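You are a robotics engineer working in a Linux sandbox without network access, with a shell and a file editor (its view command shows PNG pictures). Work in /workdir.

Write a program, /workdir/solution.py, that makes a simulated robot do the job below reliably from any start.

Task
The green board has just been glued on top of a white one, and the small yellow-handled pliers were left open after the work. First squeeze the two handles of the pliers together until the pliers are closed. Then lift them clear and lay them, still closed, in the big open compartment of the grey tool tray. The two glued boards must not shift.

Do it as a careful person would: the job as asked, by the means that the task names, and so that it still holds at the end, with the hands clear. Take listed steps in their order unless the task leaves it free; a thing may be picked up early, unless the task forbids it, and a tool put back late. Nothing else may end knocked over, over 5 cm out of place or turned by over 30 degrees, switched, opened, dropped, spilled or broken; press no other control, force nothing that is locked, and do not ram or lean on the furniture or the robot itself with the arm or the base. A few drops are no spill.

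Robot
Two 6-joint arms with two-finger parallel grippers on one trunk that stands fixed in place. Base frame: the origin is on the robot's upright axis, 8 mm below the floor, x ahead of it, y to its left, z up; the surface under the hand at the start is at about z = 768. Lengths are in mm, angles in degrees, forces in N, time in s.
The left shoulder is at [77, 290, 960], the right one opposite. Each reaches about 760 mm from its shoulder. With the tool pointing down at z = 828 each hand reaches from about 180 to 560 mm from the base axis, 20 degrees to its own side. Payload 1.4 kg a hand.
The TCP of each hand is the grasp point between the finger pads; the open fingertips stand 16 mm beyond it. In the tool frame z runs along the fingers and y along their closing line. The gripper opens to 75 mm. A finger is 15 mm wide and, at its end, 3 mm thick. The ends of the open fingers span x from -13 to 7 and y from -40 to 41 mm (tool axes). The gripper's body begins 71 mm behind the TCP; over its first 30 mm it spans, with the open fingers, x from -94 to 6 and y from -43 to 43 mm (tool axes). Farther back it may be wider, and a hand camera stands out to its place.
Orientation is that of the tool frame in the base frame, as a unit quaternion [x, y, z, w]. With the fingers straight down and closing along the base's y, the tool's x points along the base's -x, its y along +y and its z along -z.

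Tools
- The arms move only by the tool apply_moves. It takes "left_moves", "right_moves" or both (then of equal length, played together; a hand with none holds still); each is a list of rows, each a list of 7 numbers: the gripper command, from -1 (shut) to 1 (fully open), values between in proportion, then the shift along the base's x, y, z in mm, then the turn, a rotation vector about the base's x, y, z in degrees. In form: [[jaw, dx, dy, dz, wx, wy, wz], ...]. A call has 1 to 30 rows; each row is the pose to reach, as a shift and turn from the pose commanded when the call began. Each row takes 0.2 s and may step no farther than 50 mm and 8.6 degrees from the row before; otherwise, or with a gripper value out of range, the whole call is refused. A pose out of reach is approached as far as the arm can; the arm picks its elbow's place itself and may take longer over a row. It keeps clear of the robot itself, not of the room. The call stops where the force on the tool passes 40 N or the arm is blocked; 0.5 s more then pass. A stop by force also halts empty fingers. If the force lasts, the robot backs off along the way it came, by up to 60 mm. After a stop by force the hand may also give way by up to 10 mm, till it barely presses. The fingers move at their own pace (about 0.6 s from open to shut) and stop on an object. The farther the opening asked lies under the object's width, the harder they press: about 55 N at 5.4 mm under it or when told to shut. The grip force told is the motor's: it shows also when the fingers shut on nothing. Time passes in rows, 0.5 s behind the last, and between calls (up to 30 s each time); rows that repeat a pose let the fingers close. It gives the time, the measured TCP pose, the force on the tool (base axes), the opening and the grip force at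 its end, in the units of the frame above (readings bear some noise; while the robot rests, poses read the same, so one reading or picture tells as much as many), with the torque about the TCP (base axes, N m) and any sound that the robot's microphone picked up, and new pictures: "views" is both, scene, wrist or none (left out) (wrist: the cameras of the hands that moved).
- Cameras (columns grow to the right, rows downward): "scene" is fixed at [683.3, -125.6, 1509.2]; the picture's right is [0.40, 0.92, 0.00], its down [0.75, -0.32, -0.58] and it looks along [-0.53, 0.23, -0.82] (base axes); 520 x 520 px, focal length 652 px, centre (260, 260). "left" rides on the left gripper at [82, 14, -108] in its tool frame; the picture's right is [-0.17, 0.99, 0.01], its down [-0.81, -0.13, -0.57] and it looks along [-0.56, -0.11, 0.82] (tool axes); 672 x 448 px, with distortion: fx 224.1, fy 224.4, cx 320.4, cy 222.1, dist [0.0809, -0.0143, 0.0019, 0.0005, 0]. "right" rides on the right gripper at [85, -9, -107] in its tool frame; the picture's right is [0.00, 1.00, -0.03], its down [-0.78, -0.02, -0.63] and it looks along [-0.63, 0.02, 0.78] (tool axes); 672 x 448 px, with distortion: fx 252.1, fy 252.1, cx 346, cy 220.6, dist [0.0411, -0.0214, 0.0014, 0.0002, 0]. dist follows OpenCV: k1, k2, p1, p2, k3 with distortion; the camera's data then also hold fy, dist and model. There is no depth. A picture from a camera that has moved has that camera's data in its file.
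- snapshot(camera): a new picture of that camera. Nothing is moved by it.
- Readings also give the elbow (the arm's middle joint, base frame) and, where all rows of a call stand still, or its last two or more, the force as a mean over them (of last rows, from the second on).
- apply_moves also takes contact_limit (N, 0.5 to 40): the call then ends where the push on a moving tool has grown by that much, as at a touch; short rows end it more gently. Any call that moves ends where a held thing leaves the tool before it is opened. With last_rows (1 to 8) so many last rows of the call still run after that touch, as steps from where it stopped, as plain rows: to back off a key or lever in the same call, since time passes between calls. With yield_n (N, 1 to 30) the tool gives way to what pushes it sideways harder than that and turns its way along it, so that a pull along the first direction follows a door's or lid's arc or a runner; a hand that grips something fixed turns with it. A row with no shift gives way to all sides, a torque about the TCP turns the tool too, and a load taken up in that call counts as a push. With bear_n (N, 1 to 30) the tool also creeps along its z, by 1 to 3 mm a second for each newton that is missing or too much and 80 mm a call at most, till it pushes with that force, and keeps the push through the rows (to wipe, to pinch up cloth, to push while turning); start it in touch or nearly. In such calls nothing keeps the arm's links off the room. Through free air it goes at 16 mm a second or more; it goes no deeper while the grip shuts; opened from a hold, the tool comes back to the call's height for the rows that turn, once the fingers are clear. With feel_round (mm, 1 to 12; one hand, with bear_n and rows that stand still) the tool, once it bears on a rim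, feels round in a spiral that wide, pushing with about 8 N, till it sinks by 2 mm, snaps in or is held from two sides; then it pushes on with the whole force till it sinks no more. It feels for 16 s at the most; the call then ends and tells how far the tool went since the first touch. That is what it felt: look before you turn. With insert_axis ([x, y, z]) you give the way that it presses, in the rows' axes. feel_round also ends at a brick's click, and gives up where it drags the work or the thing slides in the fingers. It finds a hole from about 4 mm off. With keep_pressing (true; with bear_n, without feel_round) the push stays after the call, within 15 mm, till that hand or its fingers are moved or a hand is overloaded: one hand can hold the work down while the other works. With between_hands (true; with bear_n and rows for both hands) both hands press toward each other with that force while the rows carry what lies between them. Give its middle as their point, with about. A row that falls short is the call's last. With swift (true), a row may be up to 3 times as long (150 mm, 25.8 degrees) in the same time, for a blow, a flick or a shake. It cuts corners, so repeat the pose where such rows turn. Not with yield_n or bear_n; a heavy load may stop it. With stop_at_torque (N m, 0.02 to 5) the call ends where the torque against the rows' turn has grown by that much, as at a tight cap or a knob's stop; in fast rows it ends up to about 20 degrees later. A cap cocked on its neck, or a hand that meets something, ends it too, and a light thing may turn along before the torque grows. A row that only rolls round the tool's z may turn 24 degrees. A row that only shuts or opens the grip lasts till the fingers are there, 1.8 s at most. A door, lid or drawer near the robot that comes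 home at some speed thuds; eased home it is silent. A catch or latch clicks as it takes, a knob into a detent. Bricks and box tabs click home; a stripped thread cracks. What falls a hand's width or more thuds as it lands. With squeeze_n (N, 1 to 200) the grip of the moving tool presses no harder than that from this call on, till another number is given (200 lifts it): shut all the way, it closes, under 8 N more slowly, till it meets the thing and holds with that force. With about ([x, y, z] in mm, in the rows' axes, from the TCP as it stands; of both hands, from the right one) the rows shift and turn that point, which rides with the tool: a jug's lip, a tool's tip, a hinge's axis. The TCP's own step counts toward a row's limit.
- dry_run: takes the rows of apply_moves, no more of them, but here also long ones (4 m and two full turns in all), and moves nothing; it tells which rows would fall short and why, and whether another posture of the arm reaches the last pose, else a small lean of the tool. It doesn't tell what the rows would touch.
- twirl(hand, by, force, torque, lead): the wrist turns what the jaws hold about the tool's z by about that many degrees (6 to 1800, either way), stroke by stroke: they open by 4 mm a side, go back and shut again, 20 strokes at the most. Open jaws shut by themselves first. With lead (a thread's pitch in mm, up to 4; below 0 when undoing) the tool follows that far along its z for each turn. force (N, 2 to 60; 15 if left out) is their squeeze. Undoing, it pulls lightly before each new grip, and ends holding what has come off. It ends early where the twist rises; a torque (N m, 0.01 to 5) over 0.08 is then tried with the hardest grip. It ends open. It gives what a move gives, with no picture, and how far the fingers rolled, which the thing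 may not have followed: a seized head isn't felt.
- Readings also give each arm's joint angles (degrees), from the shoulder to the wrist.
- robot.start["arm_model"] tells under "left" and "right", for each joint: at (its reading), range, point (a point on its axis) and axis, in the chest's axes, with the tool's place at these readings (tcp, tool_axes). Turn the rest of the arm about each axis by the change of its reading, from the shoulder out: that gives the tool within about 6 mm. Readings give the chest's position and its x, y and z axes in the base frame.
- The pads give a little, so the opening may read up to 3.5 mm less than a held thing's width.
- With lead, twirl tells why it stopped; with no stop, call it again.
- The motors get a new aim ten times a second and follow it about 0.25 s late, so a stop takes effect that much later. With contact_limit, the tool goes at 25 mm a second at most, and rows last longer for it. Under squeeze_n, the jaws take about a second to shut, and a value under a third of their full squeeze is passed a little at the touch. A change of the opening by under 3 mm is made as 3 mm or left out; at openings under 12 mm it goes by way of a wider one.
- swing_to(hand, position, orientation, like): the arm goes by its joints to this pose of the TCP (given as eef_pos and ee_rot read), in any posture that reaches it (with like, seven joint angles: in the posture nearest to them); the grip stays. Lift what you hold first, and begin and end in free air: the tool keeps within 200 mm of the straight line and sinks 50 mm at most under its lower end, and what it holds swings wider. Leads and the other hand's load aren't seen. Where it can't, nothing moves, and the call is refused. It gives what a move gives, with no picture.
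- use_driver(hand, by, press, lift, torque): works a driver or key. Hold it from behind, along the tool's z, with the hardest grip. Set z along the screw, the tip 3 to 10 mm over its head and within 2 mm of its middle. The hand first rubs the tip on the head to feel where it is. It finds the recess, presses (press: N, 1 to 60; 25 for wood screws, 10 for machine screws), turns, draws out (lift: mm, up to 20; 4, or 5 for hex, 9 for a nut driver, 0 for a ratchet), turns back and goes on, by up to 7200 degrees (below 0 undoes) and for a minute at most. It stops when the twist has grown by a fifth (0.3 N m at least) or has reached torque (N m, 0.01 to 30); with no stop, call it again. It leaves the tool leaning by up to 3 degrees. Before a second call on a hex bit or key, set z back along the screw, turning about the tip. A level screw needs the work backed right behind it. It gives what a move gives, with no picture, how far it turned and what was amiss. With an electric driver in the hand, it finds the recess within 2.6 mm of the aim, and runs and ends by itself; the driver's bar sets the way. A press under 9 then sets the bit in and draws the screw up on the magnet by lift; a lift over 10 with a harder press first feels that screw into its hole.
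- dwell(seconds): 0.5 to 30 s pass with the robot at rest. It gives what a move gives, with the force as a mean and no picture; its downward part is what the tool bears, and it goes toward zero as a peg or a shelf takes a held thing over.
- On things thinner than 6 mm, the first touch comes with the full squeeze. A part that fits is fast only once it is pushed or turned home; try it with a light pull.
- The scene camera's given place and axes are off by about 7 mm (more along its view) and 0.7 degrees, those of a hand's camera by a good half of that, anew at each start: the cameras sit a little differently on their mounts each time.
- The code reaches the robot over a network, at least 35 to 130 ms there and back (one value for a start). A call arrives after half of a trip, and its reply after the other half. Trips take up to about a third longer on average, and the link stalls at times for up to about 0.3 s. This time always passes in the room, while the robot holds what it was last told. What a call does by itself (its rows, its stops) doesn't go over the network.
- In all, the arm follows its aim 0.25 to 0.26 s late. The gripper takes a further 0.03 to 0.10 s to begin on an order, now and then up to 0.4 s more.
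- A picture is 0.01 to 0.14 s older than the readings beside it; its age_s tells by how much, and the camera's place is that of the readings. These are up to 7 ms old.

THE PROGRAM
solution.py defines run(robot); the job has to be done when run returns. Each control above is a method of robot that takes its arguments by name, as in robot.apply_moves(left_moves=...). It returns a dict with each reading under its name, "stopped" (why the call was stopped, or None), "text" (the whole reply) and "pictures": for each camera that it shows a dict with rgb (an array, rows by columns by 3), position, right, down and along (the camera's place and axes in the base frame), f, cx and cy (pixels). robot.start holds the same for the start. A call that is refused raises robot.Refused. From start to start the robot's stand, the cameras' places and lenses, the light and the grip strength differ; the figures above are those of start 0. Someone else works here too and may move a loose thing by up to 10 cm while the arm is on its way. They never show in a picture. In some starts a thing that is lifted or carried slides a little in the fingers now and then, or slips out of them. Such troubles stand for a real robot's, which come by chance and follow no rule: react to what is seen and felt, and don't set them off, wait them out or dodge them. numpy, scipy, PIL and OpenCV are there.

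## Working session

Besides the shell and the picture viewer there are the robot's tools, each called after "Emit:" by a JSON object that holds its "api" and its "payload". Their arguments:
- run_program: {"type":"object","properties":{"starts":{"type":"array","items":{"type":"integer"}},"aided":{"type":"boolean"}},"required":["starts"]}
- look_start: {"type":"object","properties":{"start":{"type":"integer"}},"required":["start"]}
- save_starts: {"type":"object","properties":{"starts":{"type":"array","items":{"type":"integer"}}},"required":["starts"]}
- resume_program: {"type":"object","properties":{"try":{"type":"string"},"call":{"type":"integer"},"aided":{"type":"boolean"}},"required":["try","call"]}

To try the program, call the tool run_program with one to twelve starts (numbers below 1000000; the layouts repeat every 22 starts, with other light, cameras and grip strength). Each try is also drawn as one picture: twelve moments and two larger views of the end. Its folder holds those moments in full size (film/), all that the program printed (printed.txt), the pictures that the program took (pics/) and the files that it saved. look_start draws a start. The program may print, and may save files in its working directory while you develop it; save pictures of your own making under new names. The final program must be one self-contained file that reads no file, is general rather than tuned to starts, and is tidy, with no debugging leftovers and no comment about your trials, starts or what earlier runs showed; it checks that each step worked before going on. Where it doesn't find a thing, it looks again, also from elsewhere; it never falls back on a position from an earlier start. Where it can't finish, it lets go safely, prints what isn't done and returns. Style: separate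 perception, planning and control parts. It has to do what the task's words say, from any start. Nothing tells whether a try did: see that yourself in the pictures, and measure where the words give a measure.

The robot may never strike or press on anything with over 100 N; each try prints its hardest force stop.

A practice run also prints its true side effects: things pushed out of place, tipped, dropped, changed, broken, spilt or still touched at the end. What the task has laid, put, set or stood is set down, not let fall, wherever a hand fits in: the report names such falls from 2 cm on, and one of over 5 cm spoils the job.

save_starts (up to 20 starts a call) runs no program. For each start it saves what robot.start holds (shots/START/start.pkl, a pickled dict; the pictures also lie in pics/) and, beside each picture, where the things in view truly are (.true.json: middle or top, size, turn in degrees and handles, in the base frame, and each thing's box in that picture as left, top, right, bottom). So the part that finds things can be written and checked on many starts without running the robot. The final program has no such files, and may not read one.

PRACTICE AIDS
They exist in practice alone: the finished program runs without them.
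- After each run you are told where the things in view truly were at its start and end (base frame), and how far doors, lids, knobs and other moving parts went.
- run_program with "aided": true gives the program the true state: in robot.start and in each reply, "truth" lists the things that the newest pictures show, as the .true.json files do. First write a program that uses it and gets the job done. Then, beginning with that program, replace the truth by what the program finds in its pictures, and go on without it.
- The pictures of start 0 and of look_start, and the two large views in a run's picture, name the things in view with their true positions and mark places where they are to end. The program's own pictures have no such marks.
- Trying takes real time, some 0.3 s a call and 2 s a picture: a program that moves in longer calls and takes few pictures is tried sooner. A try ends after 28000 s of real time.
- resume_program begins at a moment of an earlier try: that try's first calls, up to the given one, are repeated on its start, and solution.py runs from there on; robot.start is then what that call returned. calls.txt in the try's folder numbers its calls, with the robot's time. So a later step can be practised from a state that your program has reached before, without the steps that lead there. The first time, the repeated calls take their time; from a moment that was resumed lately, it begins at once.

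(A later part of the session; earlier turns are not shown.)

View /workdir/tmp/sc0.png

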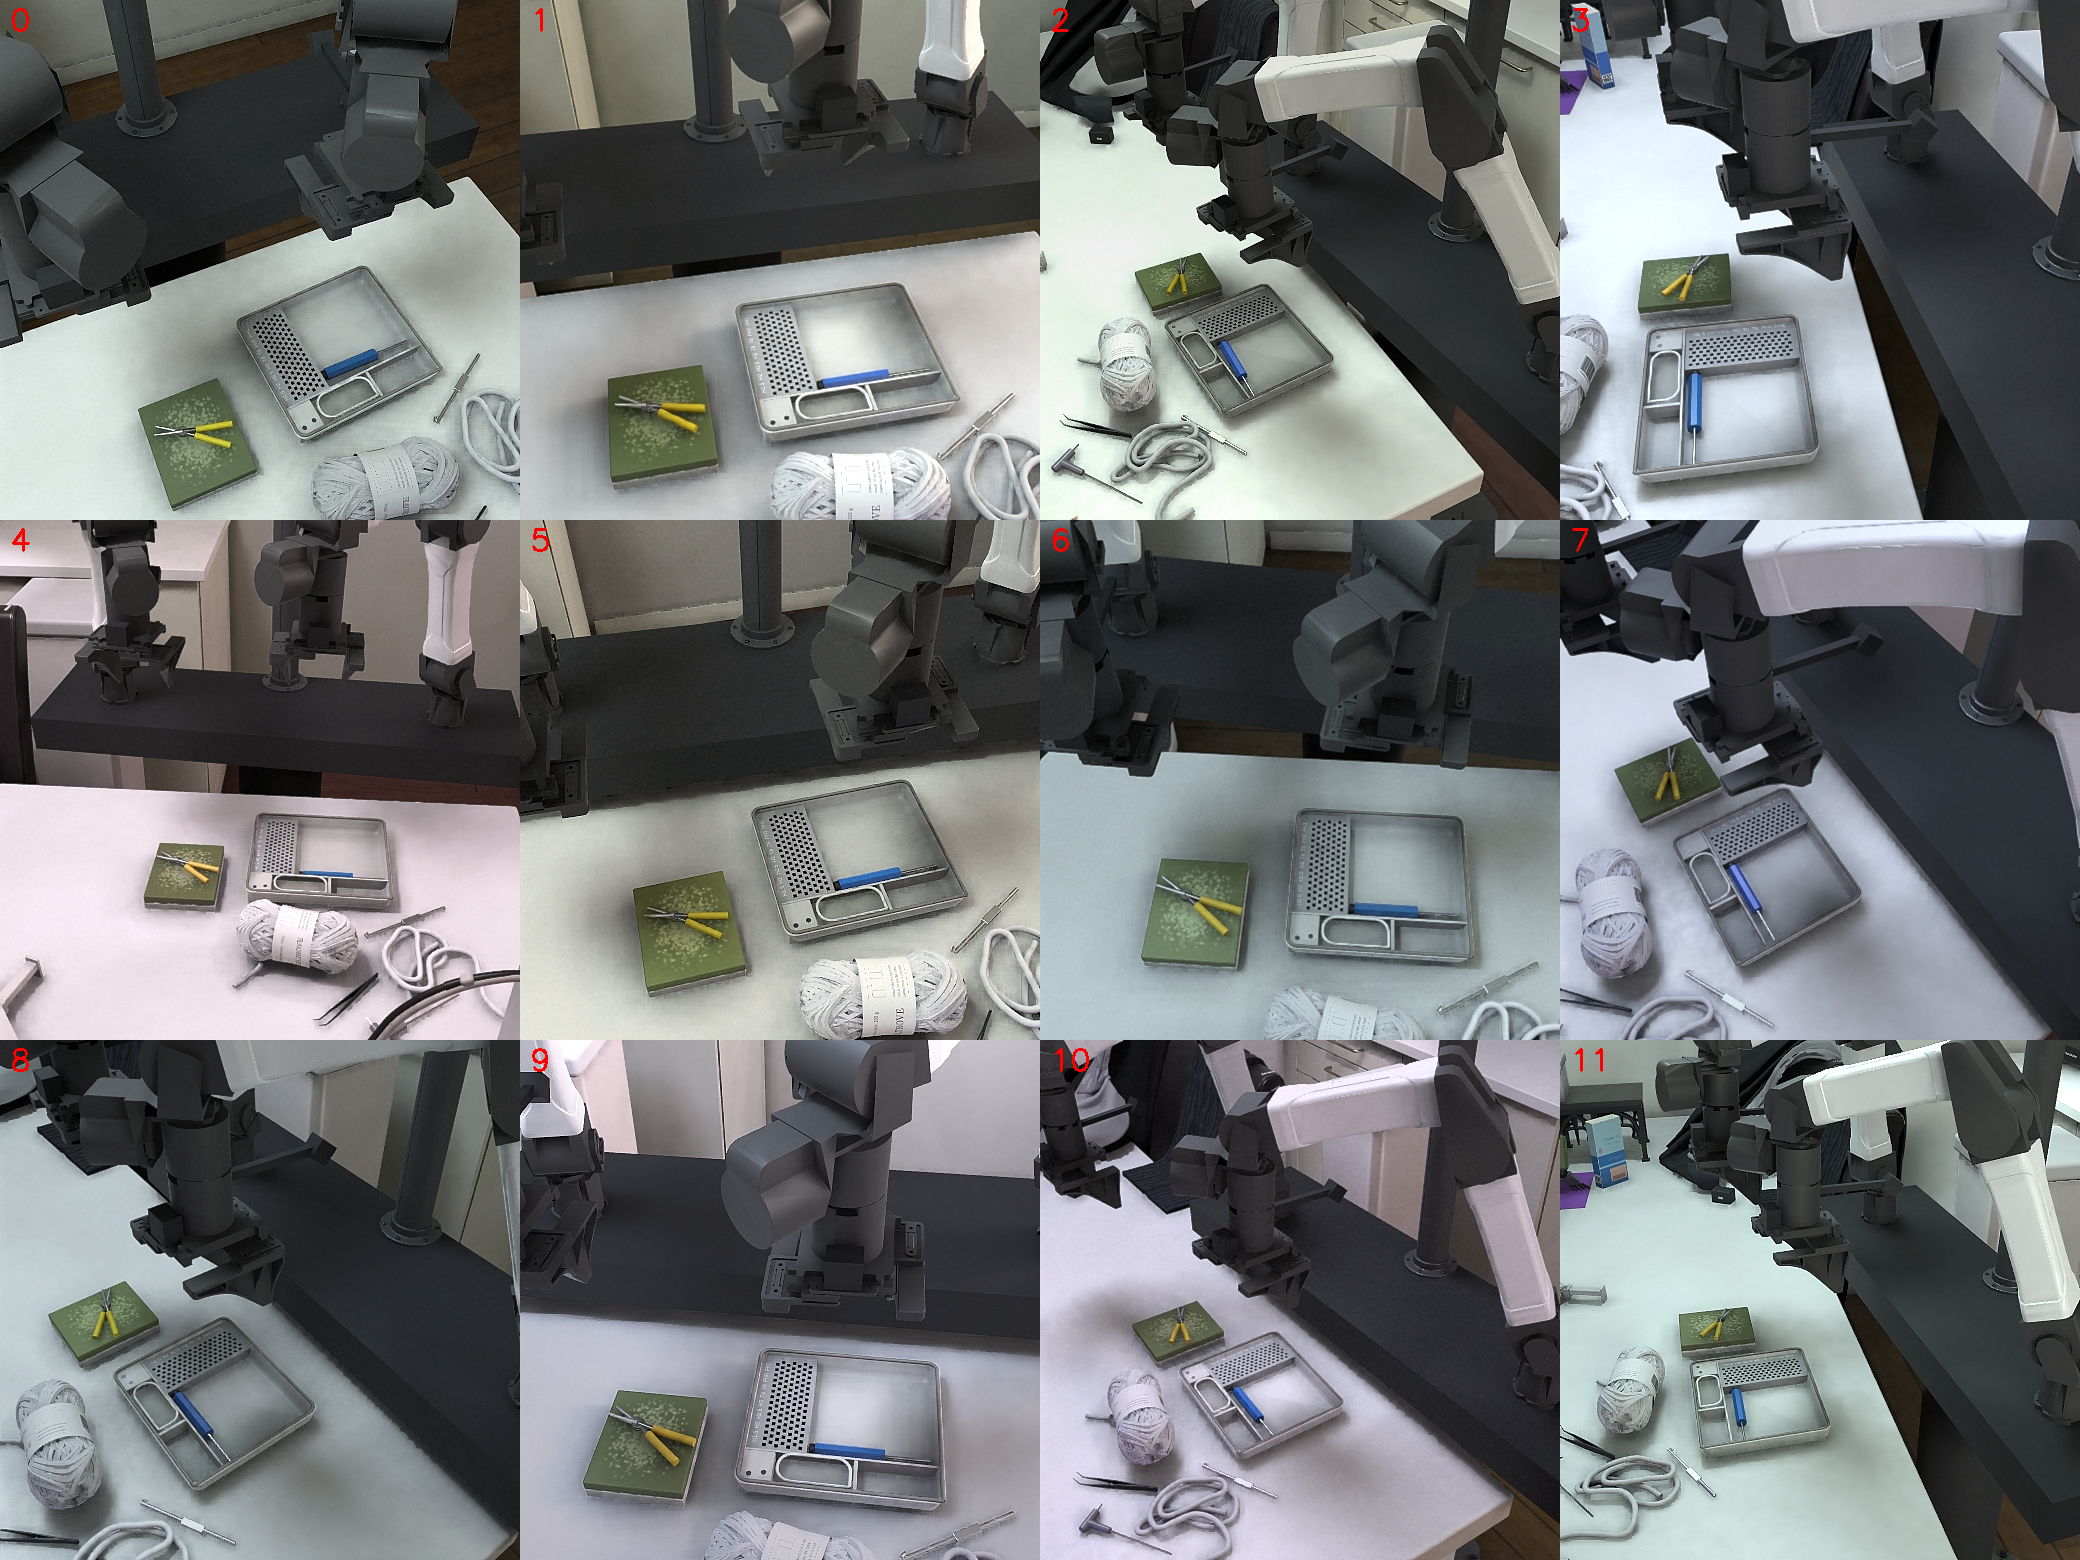

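View /workdir/tmp/sc1.png

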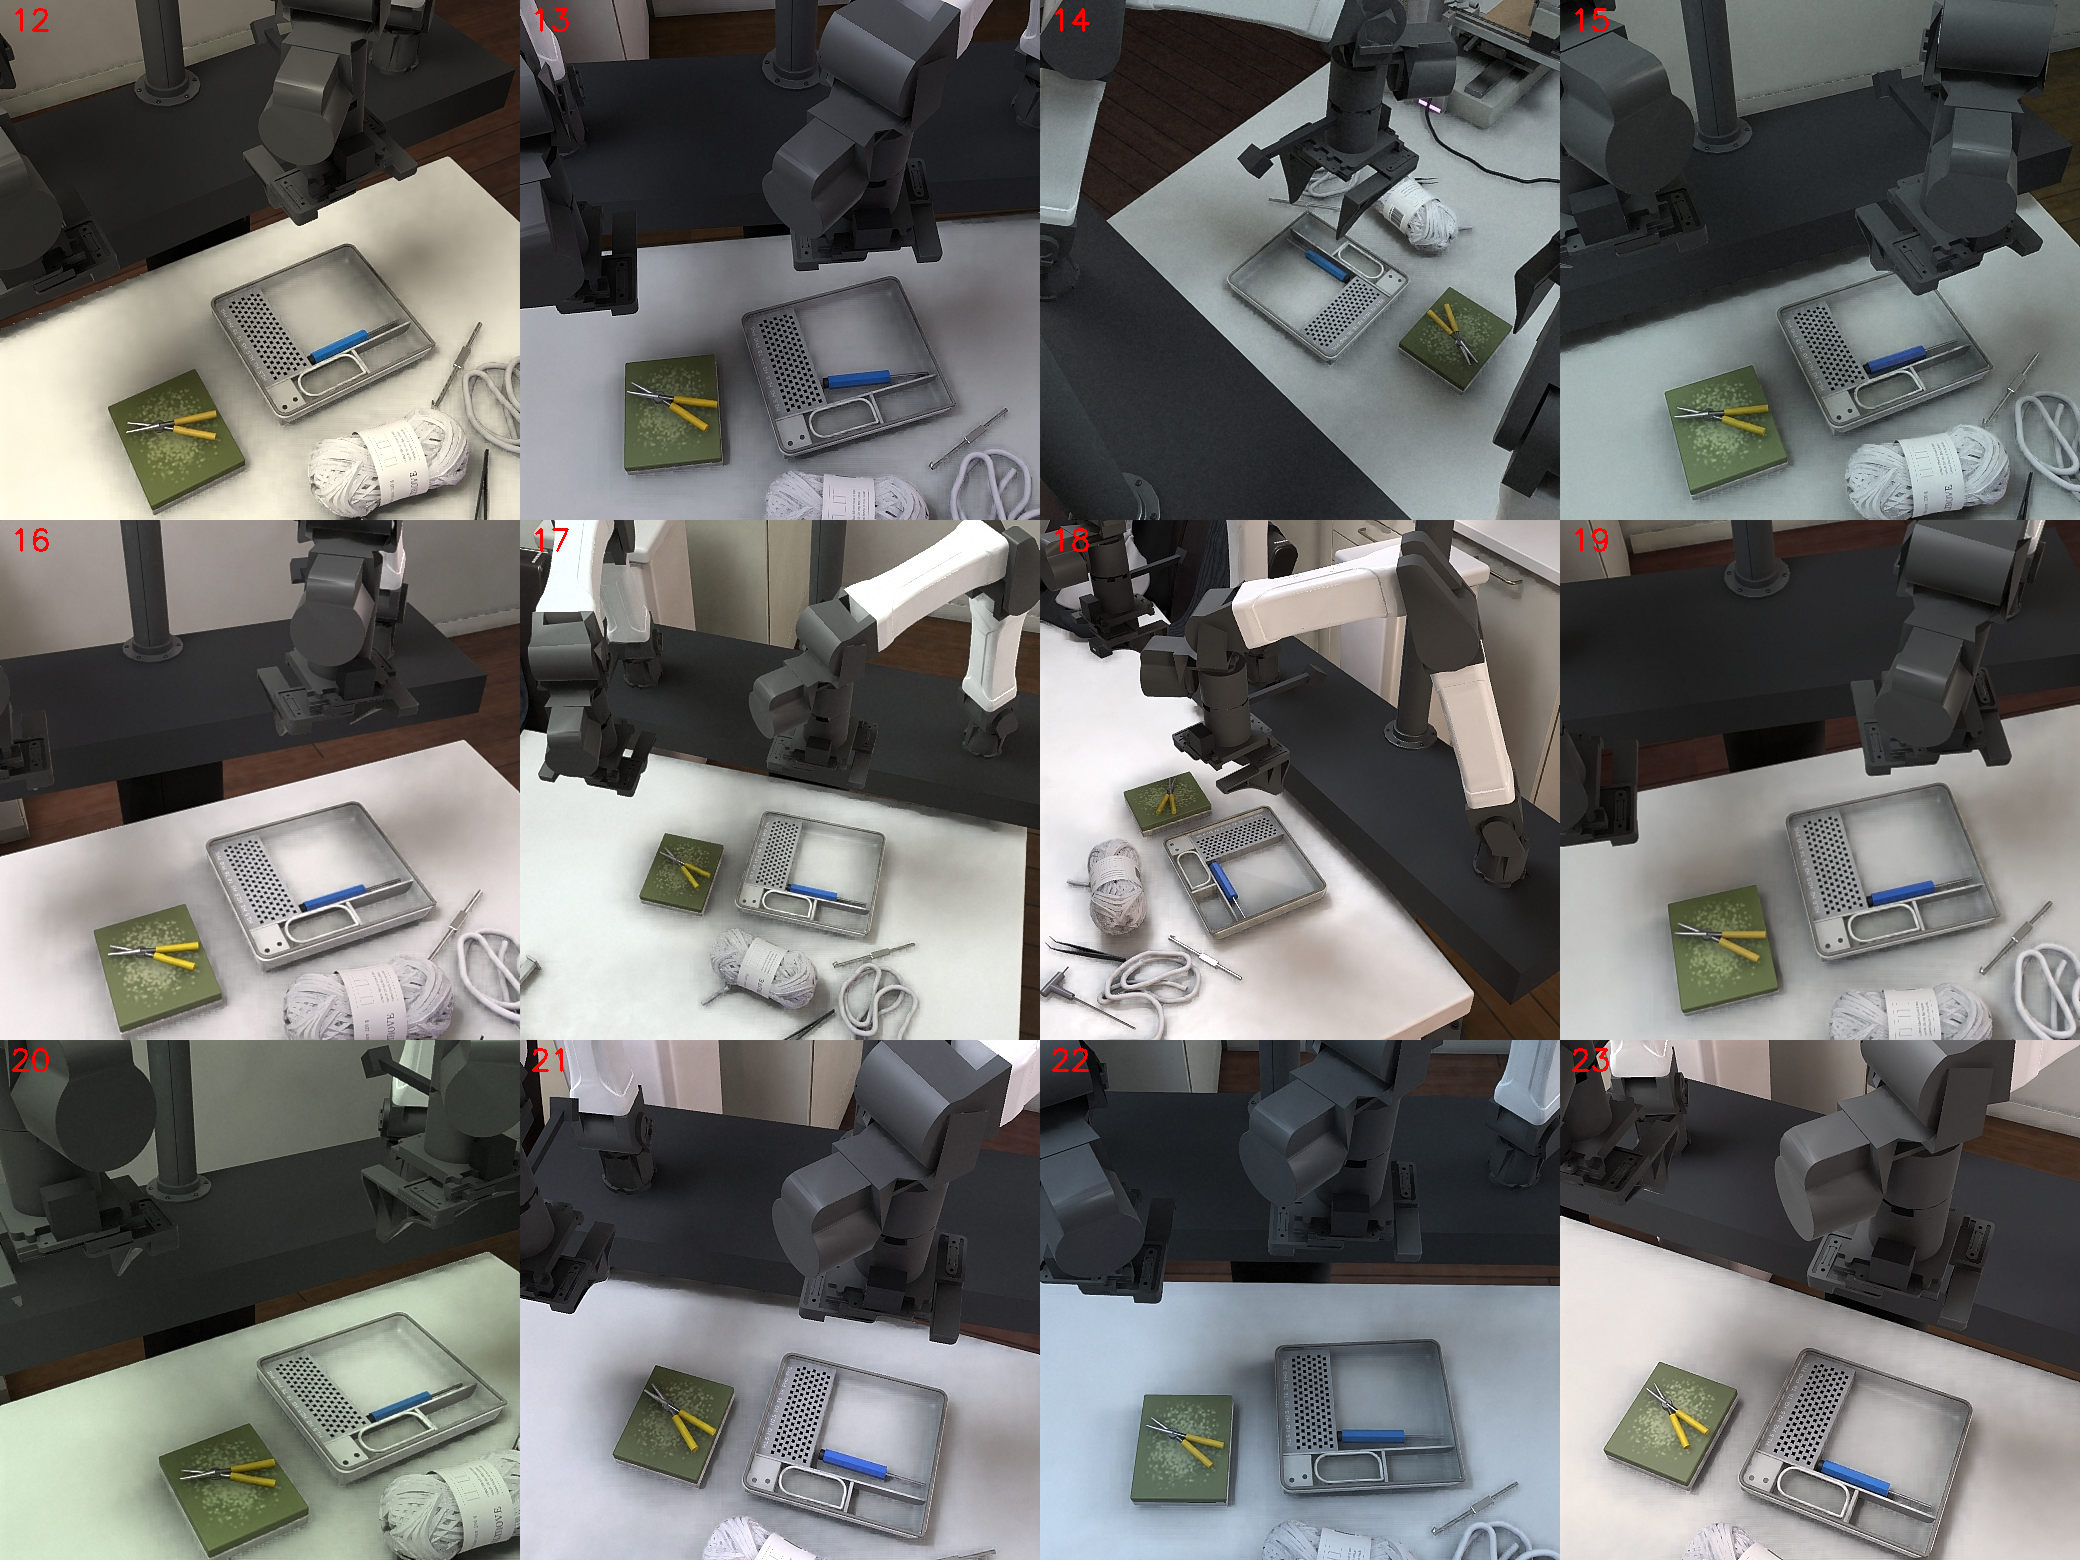

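```bash
cd /workdir && python3 -c "
import json,pickle
for s in range(40):
    T={}
    for c in ['scene','left','right']:
        for t in json.load(open(f'shots/{s}/pics/000_{c}.true.json'))['things']:
            T[t['name']+('_top' if 'top' in t else '')]=t
    p=T['small pliers'];h=T['pliers handle'];g=T['green printed cover'];tr=T['grey tool tray'];tt=T['grey tool tray_top']
    print(s,'P',p['centre'],p['size'],p['yaw'],p['foot_top_z'],'H',h['centre'],h['pivot'],h['now'],h['shut_open'],'G',g['centre'],g['size'],g['yaw'],'T',tr['centre'],tr['size'],tr['yaw'],tt['top'],tt['size'])
for s in range(40):
    d=pickle.load(open(f'shots/{s}/start.pkl','rb'))
    print(s,d['left_eef_pos'],d['right_eef_pos'],d['pictures']['scene']['position'],d['pictures']['scene']['f'],d['pictures']['left']['f'],d['pictures']['right']['f'],d['pictures']['scene']['rgb'].shape,d['pictures']['left']['rgb'].shape)
"
```

```text
0 P [409.0, -96.0, 796.0] [63.0, 77.0, 11.0] -180.0 [791.0, 802.0] H [403.0, -86.0, 797.0] [398.0, -107.0, 797.0] -0.0 [-16.0, 3.0] G [409.0, -96.0, 786.0] [120.0, 100.0, 12.0] -180.0 T [366.0, 103.0, 781.0] [177.0, 198.0, 24.0] -176.0 [343.0, 133.0, 771.0] [116.0, 116.0]
1 P [388.0, -116.0, 794.0] [65.0, 79.0, 11.0] -180.0 [789.0, 800.0] H [382.0, -106.0, 795.0] [377.0, -127.0, 795.0] 0.0 [-16.0, 3.0] G [388.0, -116.0, 784.0] [120.0, 100.0, 12.0] -180.0 T [337.0, 83.0, 779.0] [184.0, 207.0, 25.0] -180.0 [315.0, 115.0, 769.0] [121.0, 121.0]
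2 P [354.0, -228.0, 780.0] [68.0, 83.0, 12.0] 174.0 [774.0, 786.0] H [349.0, -216.0, 781.0] [342.0, -238.0, 781.0] -0.0 [-16.0, 3.0] G [354.0, -228.0, 770.0] [120.0, 100.0, 12.0] 174.0 T [331.0, -31.0, 765.0] [187.0, 210.0, 26.0] 179.0 [309.0, 2.0, 755.0] [123.0, 123.0]
3 P [417.0, -161.0, 792.0] [68.0, 83.0, 12.0] 175.0 [786.0, 798.0] H [412.0, -150.0, 793.0] [404.0, -172.0, 793.0] -0.0 [-16.0, 3.0] G [417.0, -161.0, 782.0] [120.0, 100.0, 12.0] 175.0 T [384.0, 41.0, 777.0] [187.0, 210.0, 26.0] 175.0 [365.0, 76.0, 767.0] [123.0, 123.0]
4 P [443.0, -86.0, 793.0] [71.0, 86.0, 12.0] -176.0 [787.0, 800.0] H [436.0, -75.0, 794.0] [432.0, -99.0, 794.0] -0.0 [-16.0, 3.0] G [443.0, -86.0, 783.0] [120.0, 100.0, 12.0] -176.0 T [378.0, 105.0, 778.0] [186.0, 208.0, 26.0] -176.0 [354.0, 136.0, 767.0] [122.0, 122.0]
5 P [355.0, -150.0, 790.0] [63.0, 77.0, 11.0] -176.0 [785.0, 795.0] H [349.0, -141.0, 790.0] [346.0, -162.0, 790.0] -0.0 [-16.0, 3.0] G [355.0, -150.0, 780.0] [120.0, 100.0, 12.0] -176.0 T [294.0, 45.0, 775.0] [182.0, 204.0, 25.0] -176.0 [270.0, 75.0, 764.0] [119.0, 119.0]
6 P [425.0, -133.0, 798.0] [73.0, 89.0, 13.0] -175.0 [791.0, 804.0] H [417.0, -122.0, 798.0] [414.0, -147.0, 798.0] -0.0 [-16.0, 3.0] G [425.0, -133.0, 787.0] [120.0, 100.0, 12.0] -175.0 T [357.0, 60.0, 781.0] [177.0, 199.0, 24.0] -175.0 [333.0, 89.0, 772.0] [116.0, 116.0]
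7 P [375.0, -174.0, 791.0] [67.0, 82.0, 11.0] 180.0 [785.0, 797.0] H [370.0, -163.0, 791.0] [364.0, -186.0, 791.0] -0.1 [-16.0, 3.0] G [375.0, -174.0, 781.0] [120.0, 100.0, 12.0] 180.0 T [327.0, 25.0, 775.0] [175.0, 196.0, 24.0] 180.0 [306.0, 56.0, 765.0] [115.0, 115.0]
8 P [377.0, -155.0, 798.0] [70.0, 86.0, 12.0] -178.0 [792.0, 804.0] H [370.0, -144.0, 798.0] [365.0, -168.0, 798.0] -0.0 [-16.0, 3.0] G [377.0, -155.0, 787.0] [120.0, 100.0, 12.0] -178.0 T [322.0, 42.0, 782.0] [178.0, 200.0, 24.0] -178.0 [299.0, 73.0, 772.0] [117.0, 117.0]
9 P [347.0, -143.0, 789.0] [73.0, 89.0, 12.0] -180.0 [782.0, 795.0] H [340.0, -132.0, 789.0] [335.0, -156.0, 789.0] -0.0 [-16.0, 3.0] G [347.0, -143.0, 778.0] [120.0, 100.0, 12.0] -180.0 T [296.0, 56.0, 773.0] [183.0, 205.0, 25.0] -180.0 [274.0, 87.0, 763.0] [120.0, 120.0]
10 P [332.0, -195.0, 789.0] [68.0, 83.0, 12.0] 175.0 [783.0, 795.0] H [327.0, -184.0, 789.0] [320.0, -206.0, 789.0] -0.0 [-16.0, 3.0] G [332.0, -195.0, 779.0] [120.0, 100.0, 12.0] 175.0 T [306.0, 1.0, 773.0] [179.0, 201.0, 25.0] 175.0 [287.0, 35.0, 763.0] [118.0, 118.0]
11 P [415.0, -150.0, 780.0] [67.0, 82.0, 12.0] 174.0 [775.0, 786.0] H [410.0, -138.0, 781.0] [402.0, -160.0, 781.0] -0.1 [-16.0, 3.0] G [415.0, -150.0, 770.0] [120.0, 100.0, 12.0] 174.0 T [394.0, 51.0, 765.0] [181.0, 203.0, 25.0] 175.0 [376.0, 84.0, 755.0] [119.0, 119.0]
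12 P [375.0, -205.0, 780.0] [65.0, 80.0, 11.0] 177.0 [774.0, 785.0] H [369.0, -194.0, 780.0] [363.0, -216.0, 780.0] -0.0 [-16.0, 3.0] G [375.0, -205.0, 770.0] [120.0, 100.0, 12.0] 177.0 T [335.0, -4.0, 764.0] [177.0, 199.0, 24.0] 177.0 [316.0, 28.0, 754.0] [116.0, 116.0]
13 P [393.0, -171.0, 790.0] [71.0, 86.0, 12.0] -178.0 [784.0, 796.0] H [386.0, -160.0, 790.0] [381.0, -183.0, 790.0] -0.0 [-16.0, 3.0] G [393.0, -171.0, 780.0] [120.0, 100.0, 12.0] -178.0 T [348.0, 21.0, 774.0] [176.0, 197.0, 24.0] -168.0 [321.0, 46.0, 764.0] [115.0, 115.0]
14 P [412.0, -75.0, 783.0] [67.0, 82.0, 11.0] -174.0 [778.0, 789.0] H [405.0, -65.0, 784.0] [402.0, -88.0, 784.0] -0.1 [-16.0, 3.0] G [412.0, -76.0, 773.0] [120.0, 100.0, 12.0] -174.0 T [344.0, 114.0, 767.0] [176.0, 197.0, 24.0] -175.0 [320.0, 143.0, 758.0] [115.0, 115.0]
15 P [336.0, -124.0, 786.0] [70.0, 85.0, 12.0] 178.0 [780.0, 792.0] H [330.0, -113.0, 786.0] [323.0, -136.0, 786.0] -0.0 [-16.0, 3.0] G [336.0, -124.0, 775.0] [120.0, 100.0, 12.0] 178.0 T [301.0, 76.0, 769.0] [177.0, 198.0, 24.0] 180.0 [280.0, 107.0, 760.0] [116.0, 116.0]
16 P [441.0, -99.0, 786.0] [65.0, 79.0, 11.0] -176.0 [781.0, 792.0] H [434.0, -89.0, 787.0] [431.0, -111.0, 786.0] 0.0 [-16.0, 3.0] G [441.0, -99.0, 776.0] [120.0, 100.0, 12.0] -176.0 T [377.0, 96.0, 771.0] [185.0, 208.0, 25.0] -176.0 [353.0, 126.0, 761.0] [121.0, 121.0]
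17 P [380.0, -118.0, 788.0] [66.0, 80.0, 11.0] -178.0 [782.0, 794.0] H [373.0, -108.0, 788.0] [369.0, -130.0, 788.0] -0.1 [-16.0, 3.0] G [380.0, -118.0, 778.0] [120.0, 100.0, 12.0] -178.0 T [324.0, 79.0, 773.0] [185.0, 207.0, 25.0] -178.0 [301.0, 111.0, 762.0] [121.0, 121.0]
18 P [331.0, -172.0, 785.0] [65.0, 79.0, 11.0] 173.0 [780.0, 791.0] H [326.0, -161.0, 786.0] [318.0, -182.0, 785.0] -0.0 [-16.0, 3.0] G [331.0, -172.0, 775.0] [120.0, 100.0, 12.0] 173.0 T [305.0, 31.0, 770.0] [186.0, 209.0, 26.0] 173.0 [287.0, 66.0, 760.0] [122.0, 122.0]
19 P [436.0, -101.0, 789.0] [69.0, 85.0, 12.0] -176.0 [783.0, 795.0] H [429.0, -90.0, 789.0] [425.0, -113.0, 789.0] -0.0 [-16.0, 3.0] G [436.0, -101.0, 778.0] [120.0, 100.0, 12.0] -176.0 T [372.0, 94.0, 773.0] [182.0, 205.0, 25.0] -176.0 [348.0, 124.0, 763.0] [120.0, 120.0]
20 P [387.0, -117.0, 782.0] [65.0, 79.0, 11.0] -178.0 [776.0, 787.0] H [381.0, -107.0, 782.0] [377.0, -128.0, 782.0] 0.0 [-16.0, 3.0] G [387.0, -117.0, 772.0] [120.0, 100.0, 12.0] -178.0 T [332.0, 81.0, 767.0] [187.0, 210.0, 26.0] -178.0 [309.0, 113.0, 756.0] [123.0, 123.0]
21 P [349.0, -168.0, 784.0] [71.0, 87.0, 12.0] 173.0 [778.0, 791.0] H [344.0, -156.0, 785.0] [336.0, -178.0, 785.0] -0.0 [-16.0, 3.0] G [349.0, -168.0, 774.0] [120.0, 100.0, 12.0] 173.0 T [332.0, 29.0, 768.0] [178.0, 200.0, 25.0] 175.0 [314.0, 62.0, 758.0] [117.0, 117.0]
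22 P [409.0, -96.0, 796.0] [63.0, 77.0, 11.0] -180.0 [791.0, 802.0] H [403.0, -86.0, 797.0] [398.0, -107.0, 797.0] -0.0 [-16.0, 3.0] G [409.0, -96.0, 786.0] [120.0, 100.0, 12.0] -180.0 T [366.0, 104.0, 781.0] [177.0, 198.0, 24.0] -176.0 [343.0, 133.0, 771.0] [116.0, 116.0]
23 P [388.0, -116.0, 794.0] [65.0, 79.0, 11.0] -180.0 [789.0, 800.0] H [382.0, -106.0, 795.0] [377.0, -127.0, 795.0] 0.0 [-16.0, 3.0] G [388.0, -116.0, 784.0] [120.0, 100.0, 12.0] -180.0 T [337.0, 83.0, 779.0] [184.0, 207.0, 25.0] -180.0 [315.0, 115.0, 769.0] [121.0, 121.0]
24 P [354.0, -228.0, 780.0] [68.0, 83.0, 12.0] 174.0 [774.0, 786.0] H [349.0, -216.0, 781.0] [342.0, -238.0, 781.0] -0.0 [-16.0, 3.0] G [354.0, -228.0, 770.0] [120.0, 100.0, 12.0] 174.0 T [331.0, -31.0, 765.0] [187.0, 210.0, 26.0] 179.0 [309.0, 2.0, 755.0] [123.0, 123.0]
25 P [417.0, -161.0, 792.0] [68.0, 83.0, 12.0] 175.0 [786.0, 798.0] H [412.0, -150.0, 793.0] [404.0, -172.0, 793.0] -0.0 [-16.0, 3.0] G [417.0, -161.0, 782.0] [120.0, 100.0, 12.0] 175.0 T [384.0, 41.0, 777.0] [187.0, 210.0, 26.0] 175.0 [365.0, 76.0, 767.0] [123.0, 123.0]
26 P [443.0, -86.0, 793.0] [71.0, 86.0, 12.0] -176.0 [787.0, 800.0] H [436.0, -75.0, 794.0] [432.0, -99.0, 794.0] -0.0 [-16.0, 3.0] G [443.0, -86.0, 783.0] [120.0, 100.0, 12.0] -176.0 T [378.0, 105.0, 778.0] [186.0, 208.0, 26.0] -176.0 [354.0, 136.0, 767.0] [122.0, 122.0]
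27 P [355.0, -150.0, 790.0] [63.0, 77.0, 11.0] -176.0 [785.0, 795.0] H [349.0, -141.0, 790.0] [346.0, -162.0, 790.0] -0.0 [-16.0, 3.0] G [355.0, -150.0, 780.0] [120.0, 100.0, 12.0] -176.0 T [294.0, 45.0, 775.0] [182.0, 204.0, 25.0] -176.0 [270.0, 75.0, 764.0] [119.0, 119.0]
28 P [425.0, -133.0, 798.0] [73.0, 89.0, 13.0] -175.0 [791.0, 804.0] H [417.0, -122.0, 798.0] [414.0, -147.0, 798.0] -0.0 [-16.0, 3.0] G [425.0, -133.0, 787.0] [120.0, 100.0, 12.0] -175.0 T [357.0, 60.0, 781.0] [177.0, 199.0, 24.0] -175.0 [333.0, 89.0, 772.0] [116.0, 116.0]
29 P [375.0, -174.0, 791.0] [67.0, 82.0, 11.0] 180.0 [785.0, 797.0] H [370.0, -163.0, 791.0] [364.0, -186.0, 791.0] -0.1 [-16.0, 3.0] G [375.0, -174.0, 781.0] [120.0, 100.0, 12.0] 180.0 T [327.0, 25.0, 775.0] [175.0, 196.0, 24.0] 180.0 [306.0, 56.0, 765.0] [115.0, 115.0]
30 P [377.0, -155.0, 798.0] [70.0, 86.0, 12.0] -178.0 [792.0, 804.0] H [370.0, -144.0, 798.0] [365.0, -168.0, 798.0] -0.0 [-16.0, 3.0] G [377.0, -155.0, 787.0] [120.0, 100.0, 12.0] -178.0 T [322.0, 42.0, 782.0] [178.0, 200.0, 24.0] -178.0 [299.0, 73.0, 772.0] [117.0, 117.0]
31 P [347.0, -143.0, 789.0] [73.0, 89.0, 12.0] -180.0 [782.0, 795.0] H [340.0, -132.0, 789.0] [335.0, -156.0, 789.0] -0.0 [-16.0, 3.0] G [347.0, -143.0, 778.0] [120.0, 100.0, 12.0] -180.0 T [296.0, 56.0, 773.0] [183.0, 205.0, 25.0] -180.0 [274.0, 87.0, 763.0] [120.0, 120.0]
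32 P [332.0, -195.0, 789.0] [68.0, 83.0, 12.0] 175.0 [783.0, 795.0] H [327.0, -184.0, 789.0] [320.0, -206.0, 789.0] -0.0 [-16.0, 3.0] G [332.0, -195.0, 779.0] [120.0, 100.0, 12.0] 175.0 T [306.0, 1.0, 773.0] [179.0, 201.0, 25.0] 175.0 [287.0, 35.0, 763.0] [118.0, 118.0]
33 P [415.0, -150.0, 780.0] [67.0, 82.0, 12.0] 174.0 [775.0, 786.0] H [410.0, -138.0, 781.0] [402.0, -160.0, 781.0] -0.1 [-16.0, 3.0] G [415.0, -150.0, 770.0] [120.0, 100.0, 12.0] 174.0 T [394.0, 51.0, 765.0] [181.0, 203.0, 25.0] 175.0 [376.0, 84.0, 755.0] [119.0, 119.0]
34 P [375.0, -205.0, 780.0] [65.0, 80.0, 11.0] 177.0 [774.0, 785.0] H [369.0, -194.0, 780.0] [363.0, -216.0, 780.0] -0.0 [-16.0, 3.0] G [375.0, -205.0, 770.0] [120.0, 100.0, 12.0] 177.0 T [335.0, -4.0, 764.0] [177.0, 199.0, 24.0] 177.0 [316.0, 28.0, 754.0] [116.0, 116.0]
35 P [393.0, -171.0, 790.0] [71.0, 86.0, 12.0] -178.0 [784.0, 796.0] H [386.0, -160.0, 790.0] [381.0, -183.0, 790.0] -0.0 [-16.0, 3.0] G [393.0, -171.0, 780.0] [120.0, 100.0, 12.0] -178.0 T [348.0, 21.0, 774.0] [176.0, 197.0, 24.0] -168.0 [321.0, 46.0, 764.0] [115.0, 115.0]
36 P [412.0, -75.0, 783.0] [67.0, 82.0, 11.0] -174.0 [778.0, 789.0] H [405.0, -65.0, 784.0] [402.0, -88.0, 784.0] -0.1 [-16.0, 3.0] G [412.0, -75.0, 773.0] [120.0, 100.0, 12.0] -174.0 T [343.0, 114.0, 767.0] [176.0, 197.0, 24.0] -175.0 [320.0, 143.0, 758.0] [115.0, 115.0]
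37 P [336.0, -124.0, 786.0] [70.0, 85.0, 12.0] 178.0 [780.0, 792.0] H [330.0, -113.0, 786.0] [323.0, -136.0, 786.0] -0.0 [-16.0, 3.0] G [336.0, -124.0, 775.0] [120.0, 100.0, 12.0] 178.0 T [301.0, 76.0, 769.0] [177.0, 198.0, 24.0] 180.0 [280.0, 107.0, 760.0] [116.0, 116.0]
38 P [441.0, -99.0, 786.0] [65.0, 79.0, 11.0] -176.0 [781.0, 792.0] H [434.0, -89.0, 787.0] [431.0, -111.0, 786.0] 0.0 [-16.0, 3.0] G [441.0, -99.0, 776.0] [120.0, 100.0, 12.0] -176.0 T [377.0, 96.0, 771.0] [185.0, 208.0, 25.0] -176.0 [353.0, 126.0, 761.0] [121.0, 121.0]
39 P [380.0, -118.0, 788.0] [66.0, 80.0, 11.0] -178.0 [782.0, 794.0] H [373.0, -108.0, 788.0] [369.0, -130.0, 788.0] -0.1 [-16.0, 3.0] G [380.0, -118.0, 778.0] [120.0, 100.0, 12.0] -178.0 T [324.0, 79.0, 773.0] [185.0, 207.0, 25.0] -178.0 [301.0, 111.0, 762.0] [121.0, 121.0]
0 [305.5, 127.8, 1000.2] [292.5, -159.9, 1006.8] [ 683.3 -125.6 1509.2] 652.2 224.1 252.1 (520, 520, 3) (448, 672, 3)
1 [269.0, 51.0, 1001.5] [317.9, -232.7, 960.1] [ 845.2  -89.8 1363.6] 714.3 217.7 208.3 (520, 520, 3) (448, 672, 3)
2 [270.7, -20.9, 948.3] [262.1, -293.2, 972.5] [ 676.5  665.5 1536. ] 714.3 233.6 249.5 (520, 520, 3) (448, 672, 3)
3 [270.9, 34.8, 958.4] [316.9, -234.6, 958.0] [ 384.2  543.5 1334.6] 646.4 292.1 195.3 (520, 520, 3) (448, 672, 3)
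4 [257.8, 86.3, 1021.6] [284.7, -171.7, 1021.3] [1211.1  135.6 1479.8] 714.3 184.1 223.3 (520, 520, 3) (448, 672, 3)
5 [267.7, 56.3, 955.6] [287.1, -269.9, 954.9] [ 766.1 -123.4 1427.5] 714.3 197.1 205.2 (520, 520, 3) (448, 672, 3)
6 [266.9, 54.2, 964.9] [331.6, -209.2, 963.7] [ 726.4   37.1 1495.3] 714.3 225.0 219.5 (520, 520, 3) (448, 672, 3)
7 [273.5, 3.2, 957.7] [336.2, -260.5, 956.7] [ 466.8  378.7 1463.6] 599.6 201.0 191.1 (520, 520, 3) (448, 672, 3)
8 [270.1, 43.8, 964.3] [278.8, -183.7, 1014.2] [ 531.8  447.8 1381.2] 604.9 273.8 216.1 (520, 520, 3) (448, 672, 3)
9 [271.1, 38.5, 955.8] [327.4, -218.3, 992.4] [ 768.1   50.  1383.9] 714.3 231.0 208.9 (520, 520, 3) (448, 672, 3)
10 [273.1, 11.2, 955.8] [337.1, -393.7, 954.7] [ 728.6  658.4 1524.8] 714.3 200.9 207.4 (520, 520, 3) (448, 672, 3)
11 [272.8, 22.4, 947.0] [323.1, -224.6, 982.7] [ 566.5  868.1 1430.2] 714.3 200.9 188.5 (520, 520, 3) (448, 672, 3)
12 [273.9, -4.4, 946.8] [277.8, -279.6, 973.3] [ 713.3 -312.7 1429.3] 714.3 190.6 216.6 (520, 520, 3) (448, 672, 3)
13 [273.5, 15.4, 957.2] [315.3, -235.5, 955.6] [ 684.6  -83.3 1506.5] 714.3 228.8 232.8 (520, 520, 3) (448, 672, 3)
14 [320.3, 90.4, 950.1] [339.3, -201.4, 981.8] [ -52.9 -274.  1515. ] 658.4 238.7 298.1 (520, 520, 3) (448, 672, 3)
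15 [324.8, 82.0, 952.0] [282.4, -176.1, 1019.4] [ 704.9 -182.  1404.4] 665.4 221.1 205.6 (520, 520, 3) (448, 672, 3)
16 [314.6, 108.1, 952.4] [327.7, -218.1, 951.5] [ 879.3 -137.9 1357.2] 702.3 211.1 231.5 (520, 520, 3) (448, 672, 3)
17 [259.6, 80.7, 993.6] [338.1, -203.1, 984.4] [ 890.4  189.2 1757.5] 714.3 232.3 252.5 (520, 520, 3) (448, 672, 3)
18 [270.4, 37.8, 951.3] [278.9, -278.5, 1000.1] [ 651.5  693.9 1551. ] 714.3 236.7 209.7 (520, 520, 3) (448, 672, 3)
19 [310.1, 120.1, 954.9] [339.2, -199.4, 954.3] [ 726.2  -43.9 1507.9] 714.3 226.0 191.2 (520, 520, 3) (448, 672, 3)
20 [318.5, 105.4, 972.5] [325.7, -221.3, 1004.1] [ 811.5 -288.9 1306.6] 714.3 182.2 232.4 (520, 520, 3) (448, 672, 3)
21 [271.2, 34.0, 993.8] [274.7, -281.8, 949.7] [ 665.    11.1 1509.9] 714.3 237.5 228.6 (520, 520, 3) (448, 672, 3)
22 [261.3, 73.7, 999.5] [301.4, -140.4, 1005.4] [ 692.7   24.  1514. ] 703.3 246.6 203.6 (520, 520, 3) (448, 672, 3)
23 [257.1, 86.6, 1000.1] [272.8, -191.5, 1026.8] [ 677.4  169.7 1485.7] 714.3 199.1 244.5 (520, 520, 3) (448, 672, 3)
24 [268.9, -42.6, 948.7] [270.4, -286.5, 1002.1] [ 829.4 -231.8 1316.1] 714.3 236.9 218.6 (520, 520, 3) (448, 672, 3)
25 [272.3, 21.8, 958.8] [336.9, -282.6, 985.9] [ 845.2 -128.1 1416.3] 714.3 212.5 224.9 (520, 520, 3) (448, 672, 3)
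26 [310.7, 125.3, 959.6] [338.9, -200.8, 959.6] [ 830.    63.6 1432.2] 714.3 213.3 260.6 (520, 520, 3) (448, 672, 3)
27 [273.2, 7.0, 956.5] [306.0, -248.6, 955.3] [ 586.3  409.5 1370. ] 602.3 221.7 210.0 (520, 520, 3) (448, 672, 3)
28 [268.8, 54.0, 998.9] [300.1, -252.4, 991.0] [ 476.6  475.2 1412.4] 608.2 198.9 269.8 (520, 520, 3) (448, 672, 3)
29 [271.6, 34.8, 991.4] [318.4, -233.3, 956.6] [ 590.5  462.4 1298.7] 616.6 222.4 242.2 (520, 520, 3) (448, 672, 3)
30 [266.9, 52.6, 1004.4] [290.2, -267.0, 963.8] [1154.1 -208.7 1513.9] 714.3 290.2 200.9 (520, 520, 3) (448, 672, 3)
31 [273.5, 17.4, 956.2] [325.5, -271.5, 954.4] [ 995.2  -98.7 1688.2] 714.3 221.3 205.1 (520, 520, 3) (448, 672, 3)
32 [271.6, -16.1, 956.6] [269.4, -288.3, 954.2] [ 753.9 -191.6 1409.4] 714.3 239.8 185.1 (520, 520, 3) (448, 672, 3)
33 [327.9, 70.3, 946.3] [292.9, -262.9, 945.7] [ 730.8  114.3 1488.1] 697.5 227.2 245.2 (520, 520, 3) (448, 672, 3)
34 [273.0, 19.3, 946.4] [280.3, -276.9, 983.5] [ 600.9 -347.9 1493.8] 645.8 223.2 250.1 (520, 520, 3) (448, 672, 3)
35 [272.2, 30.5, 957.0] [308.2, -244.8, 955.8] [ 782.7 -230.6 1395.9] 714.3 233.8 236.4 (520, 520, 3) (448, 672, 3)
36 [361.7, 160.1, 950.1] [301.6, -140.8, 1018.6] [ 887.3  -63.9 1262.4] 714.3 234.2 252.8 (520, 520, 3) (448, 672, 3)
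37 [325.2, 80.4, 951.9] [320.1, -229.8, 974.4] [ 775.3 -211.2 1347.7] 711.5 221.7 220.8 (520, 520, 3) (448, 672, 3)
38 [254.9, 97.0, 1012.5] [296.5, -149.5, 1019.4] [ 808.6  -74.1 1413.9] 712.8 223.1 245.4 (520, 520, 3) (448, 672, 3)
39 [269.8, 36.3, 954.4] [353.7, -255.4, 953.7] [ 874.4   38.8 1310.5] 714.3 226.7 277.2 (520, 520, 3) (448, 672, 3)
```

```bash
cd /workdir && python3 -c "
import pickle, numpy as np, cv2, json
ims=[]
for s in [1,9,13,20,36,39,3,29,14]:
    d=pickle.load(open(f'shots/{s}/start.pkl','rb'))
    T={t['name']:t for t in json.load(open(f'shots/{s}/pics/000_scene.true.json'))['things']}
    b=T['small pliers']['box']; cx=(b[0]+b[2])//2; cy=(b[1]+b[3])//2
    im=cv2.copyMakeBorder(d['pictures']['scene']['rgb'][:,:,::-1],70,70,70,70,0)[cy:cy+140,cx:cx+140]
    ims.append(cv2.resize(im,None,fx=4,fy=4,interpolation=cv2.INTER_CUBIC))
cv2.imwrite('tmp/z.png',np.vstack([np.hstack(ims[i:i+3]) for i in (0,3,6)]))
ims=[]
for s in range(1,13):
    d=pickle.load(open(f'shots/{s}/start.pkl','rb'))
    ims.append(d['pictures']['right']['rgb'][:,:,::-1])
cv2.imwrite('tmp/r.png',np.vstack([np.hstack(ims[i:i+3]) for i in (0,3,6,9)]))
"
```

```text
(no output)
```

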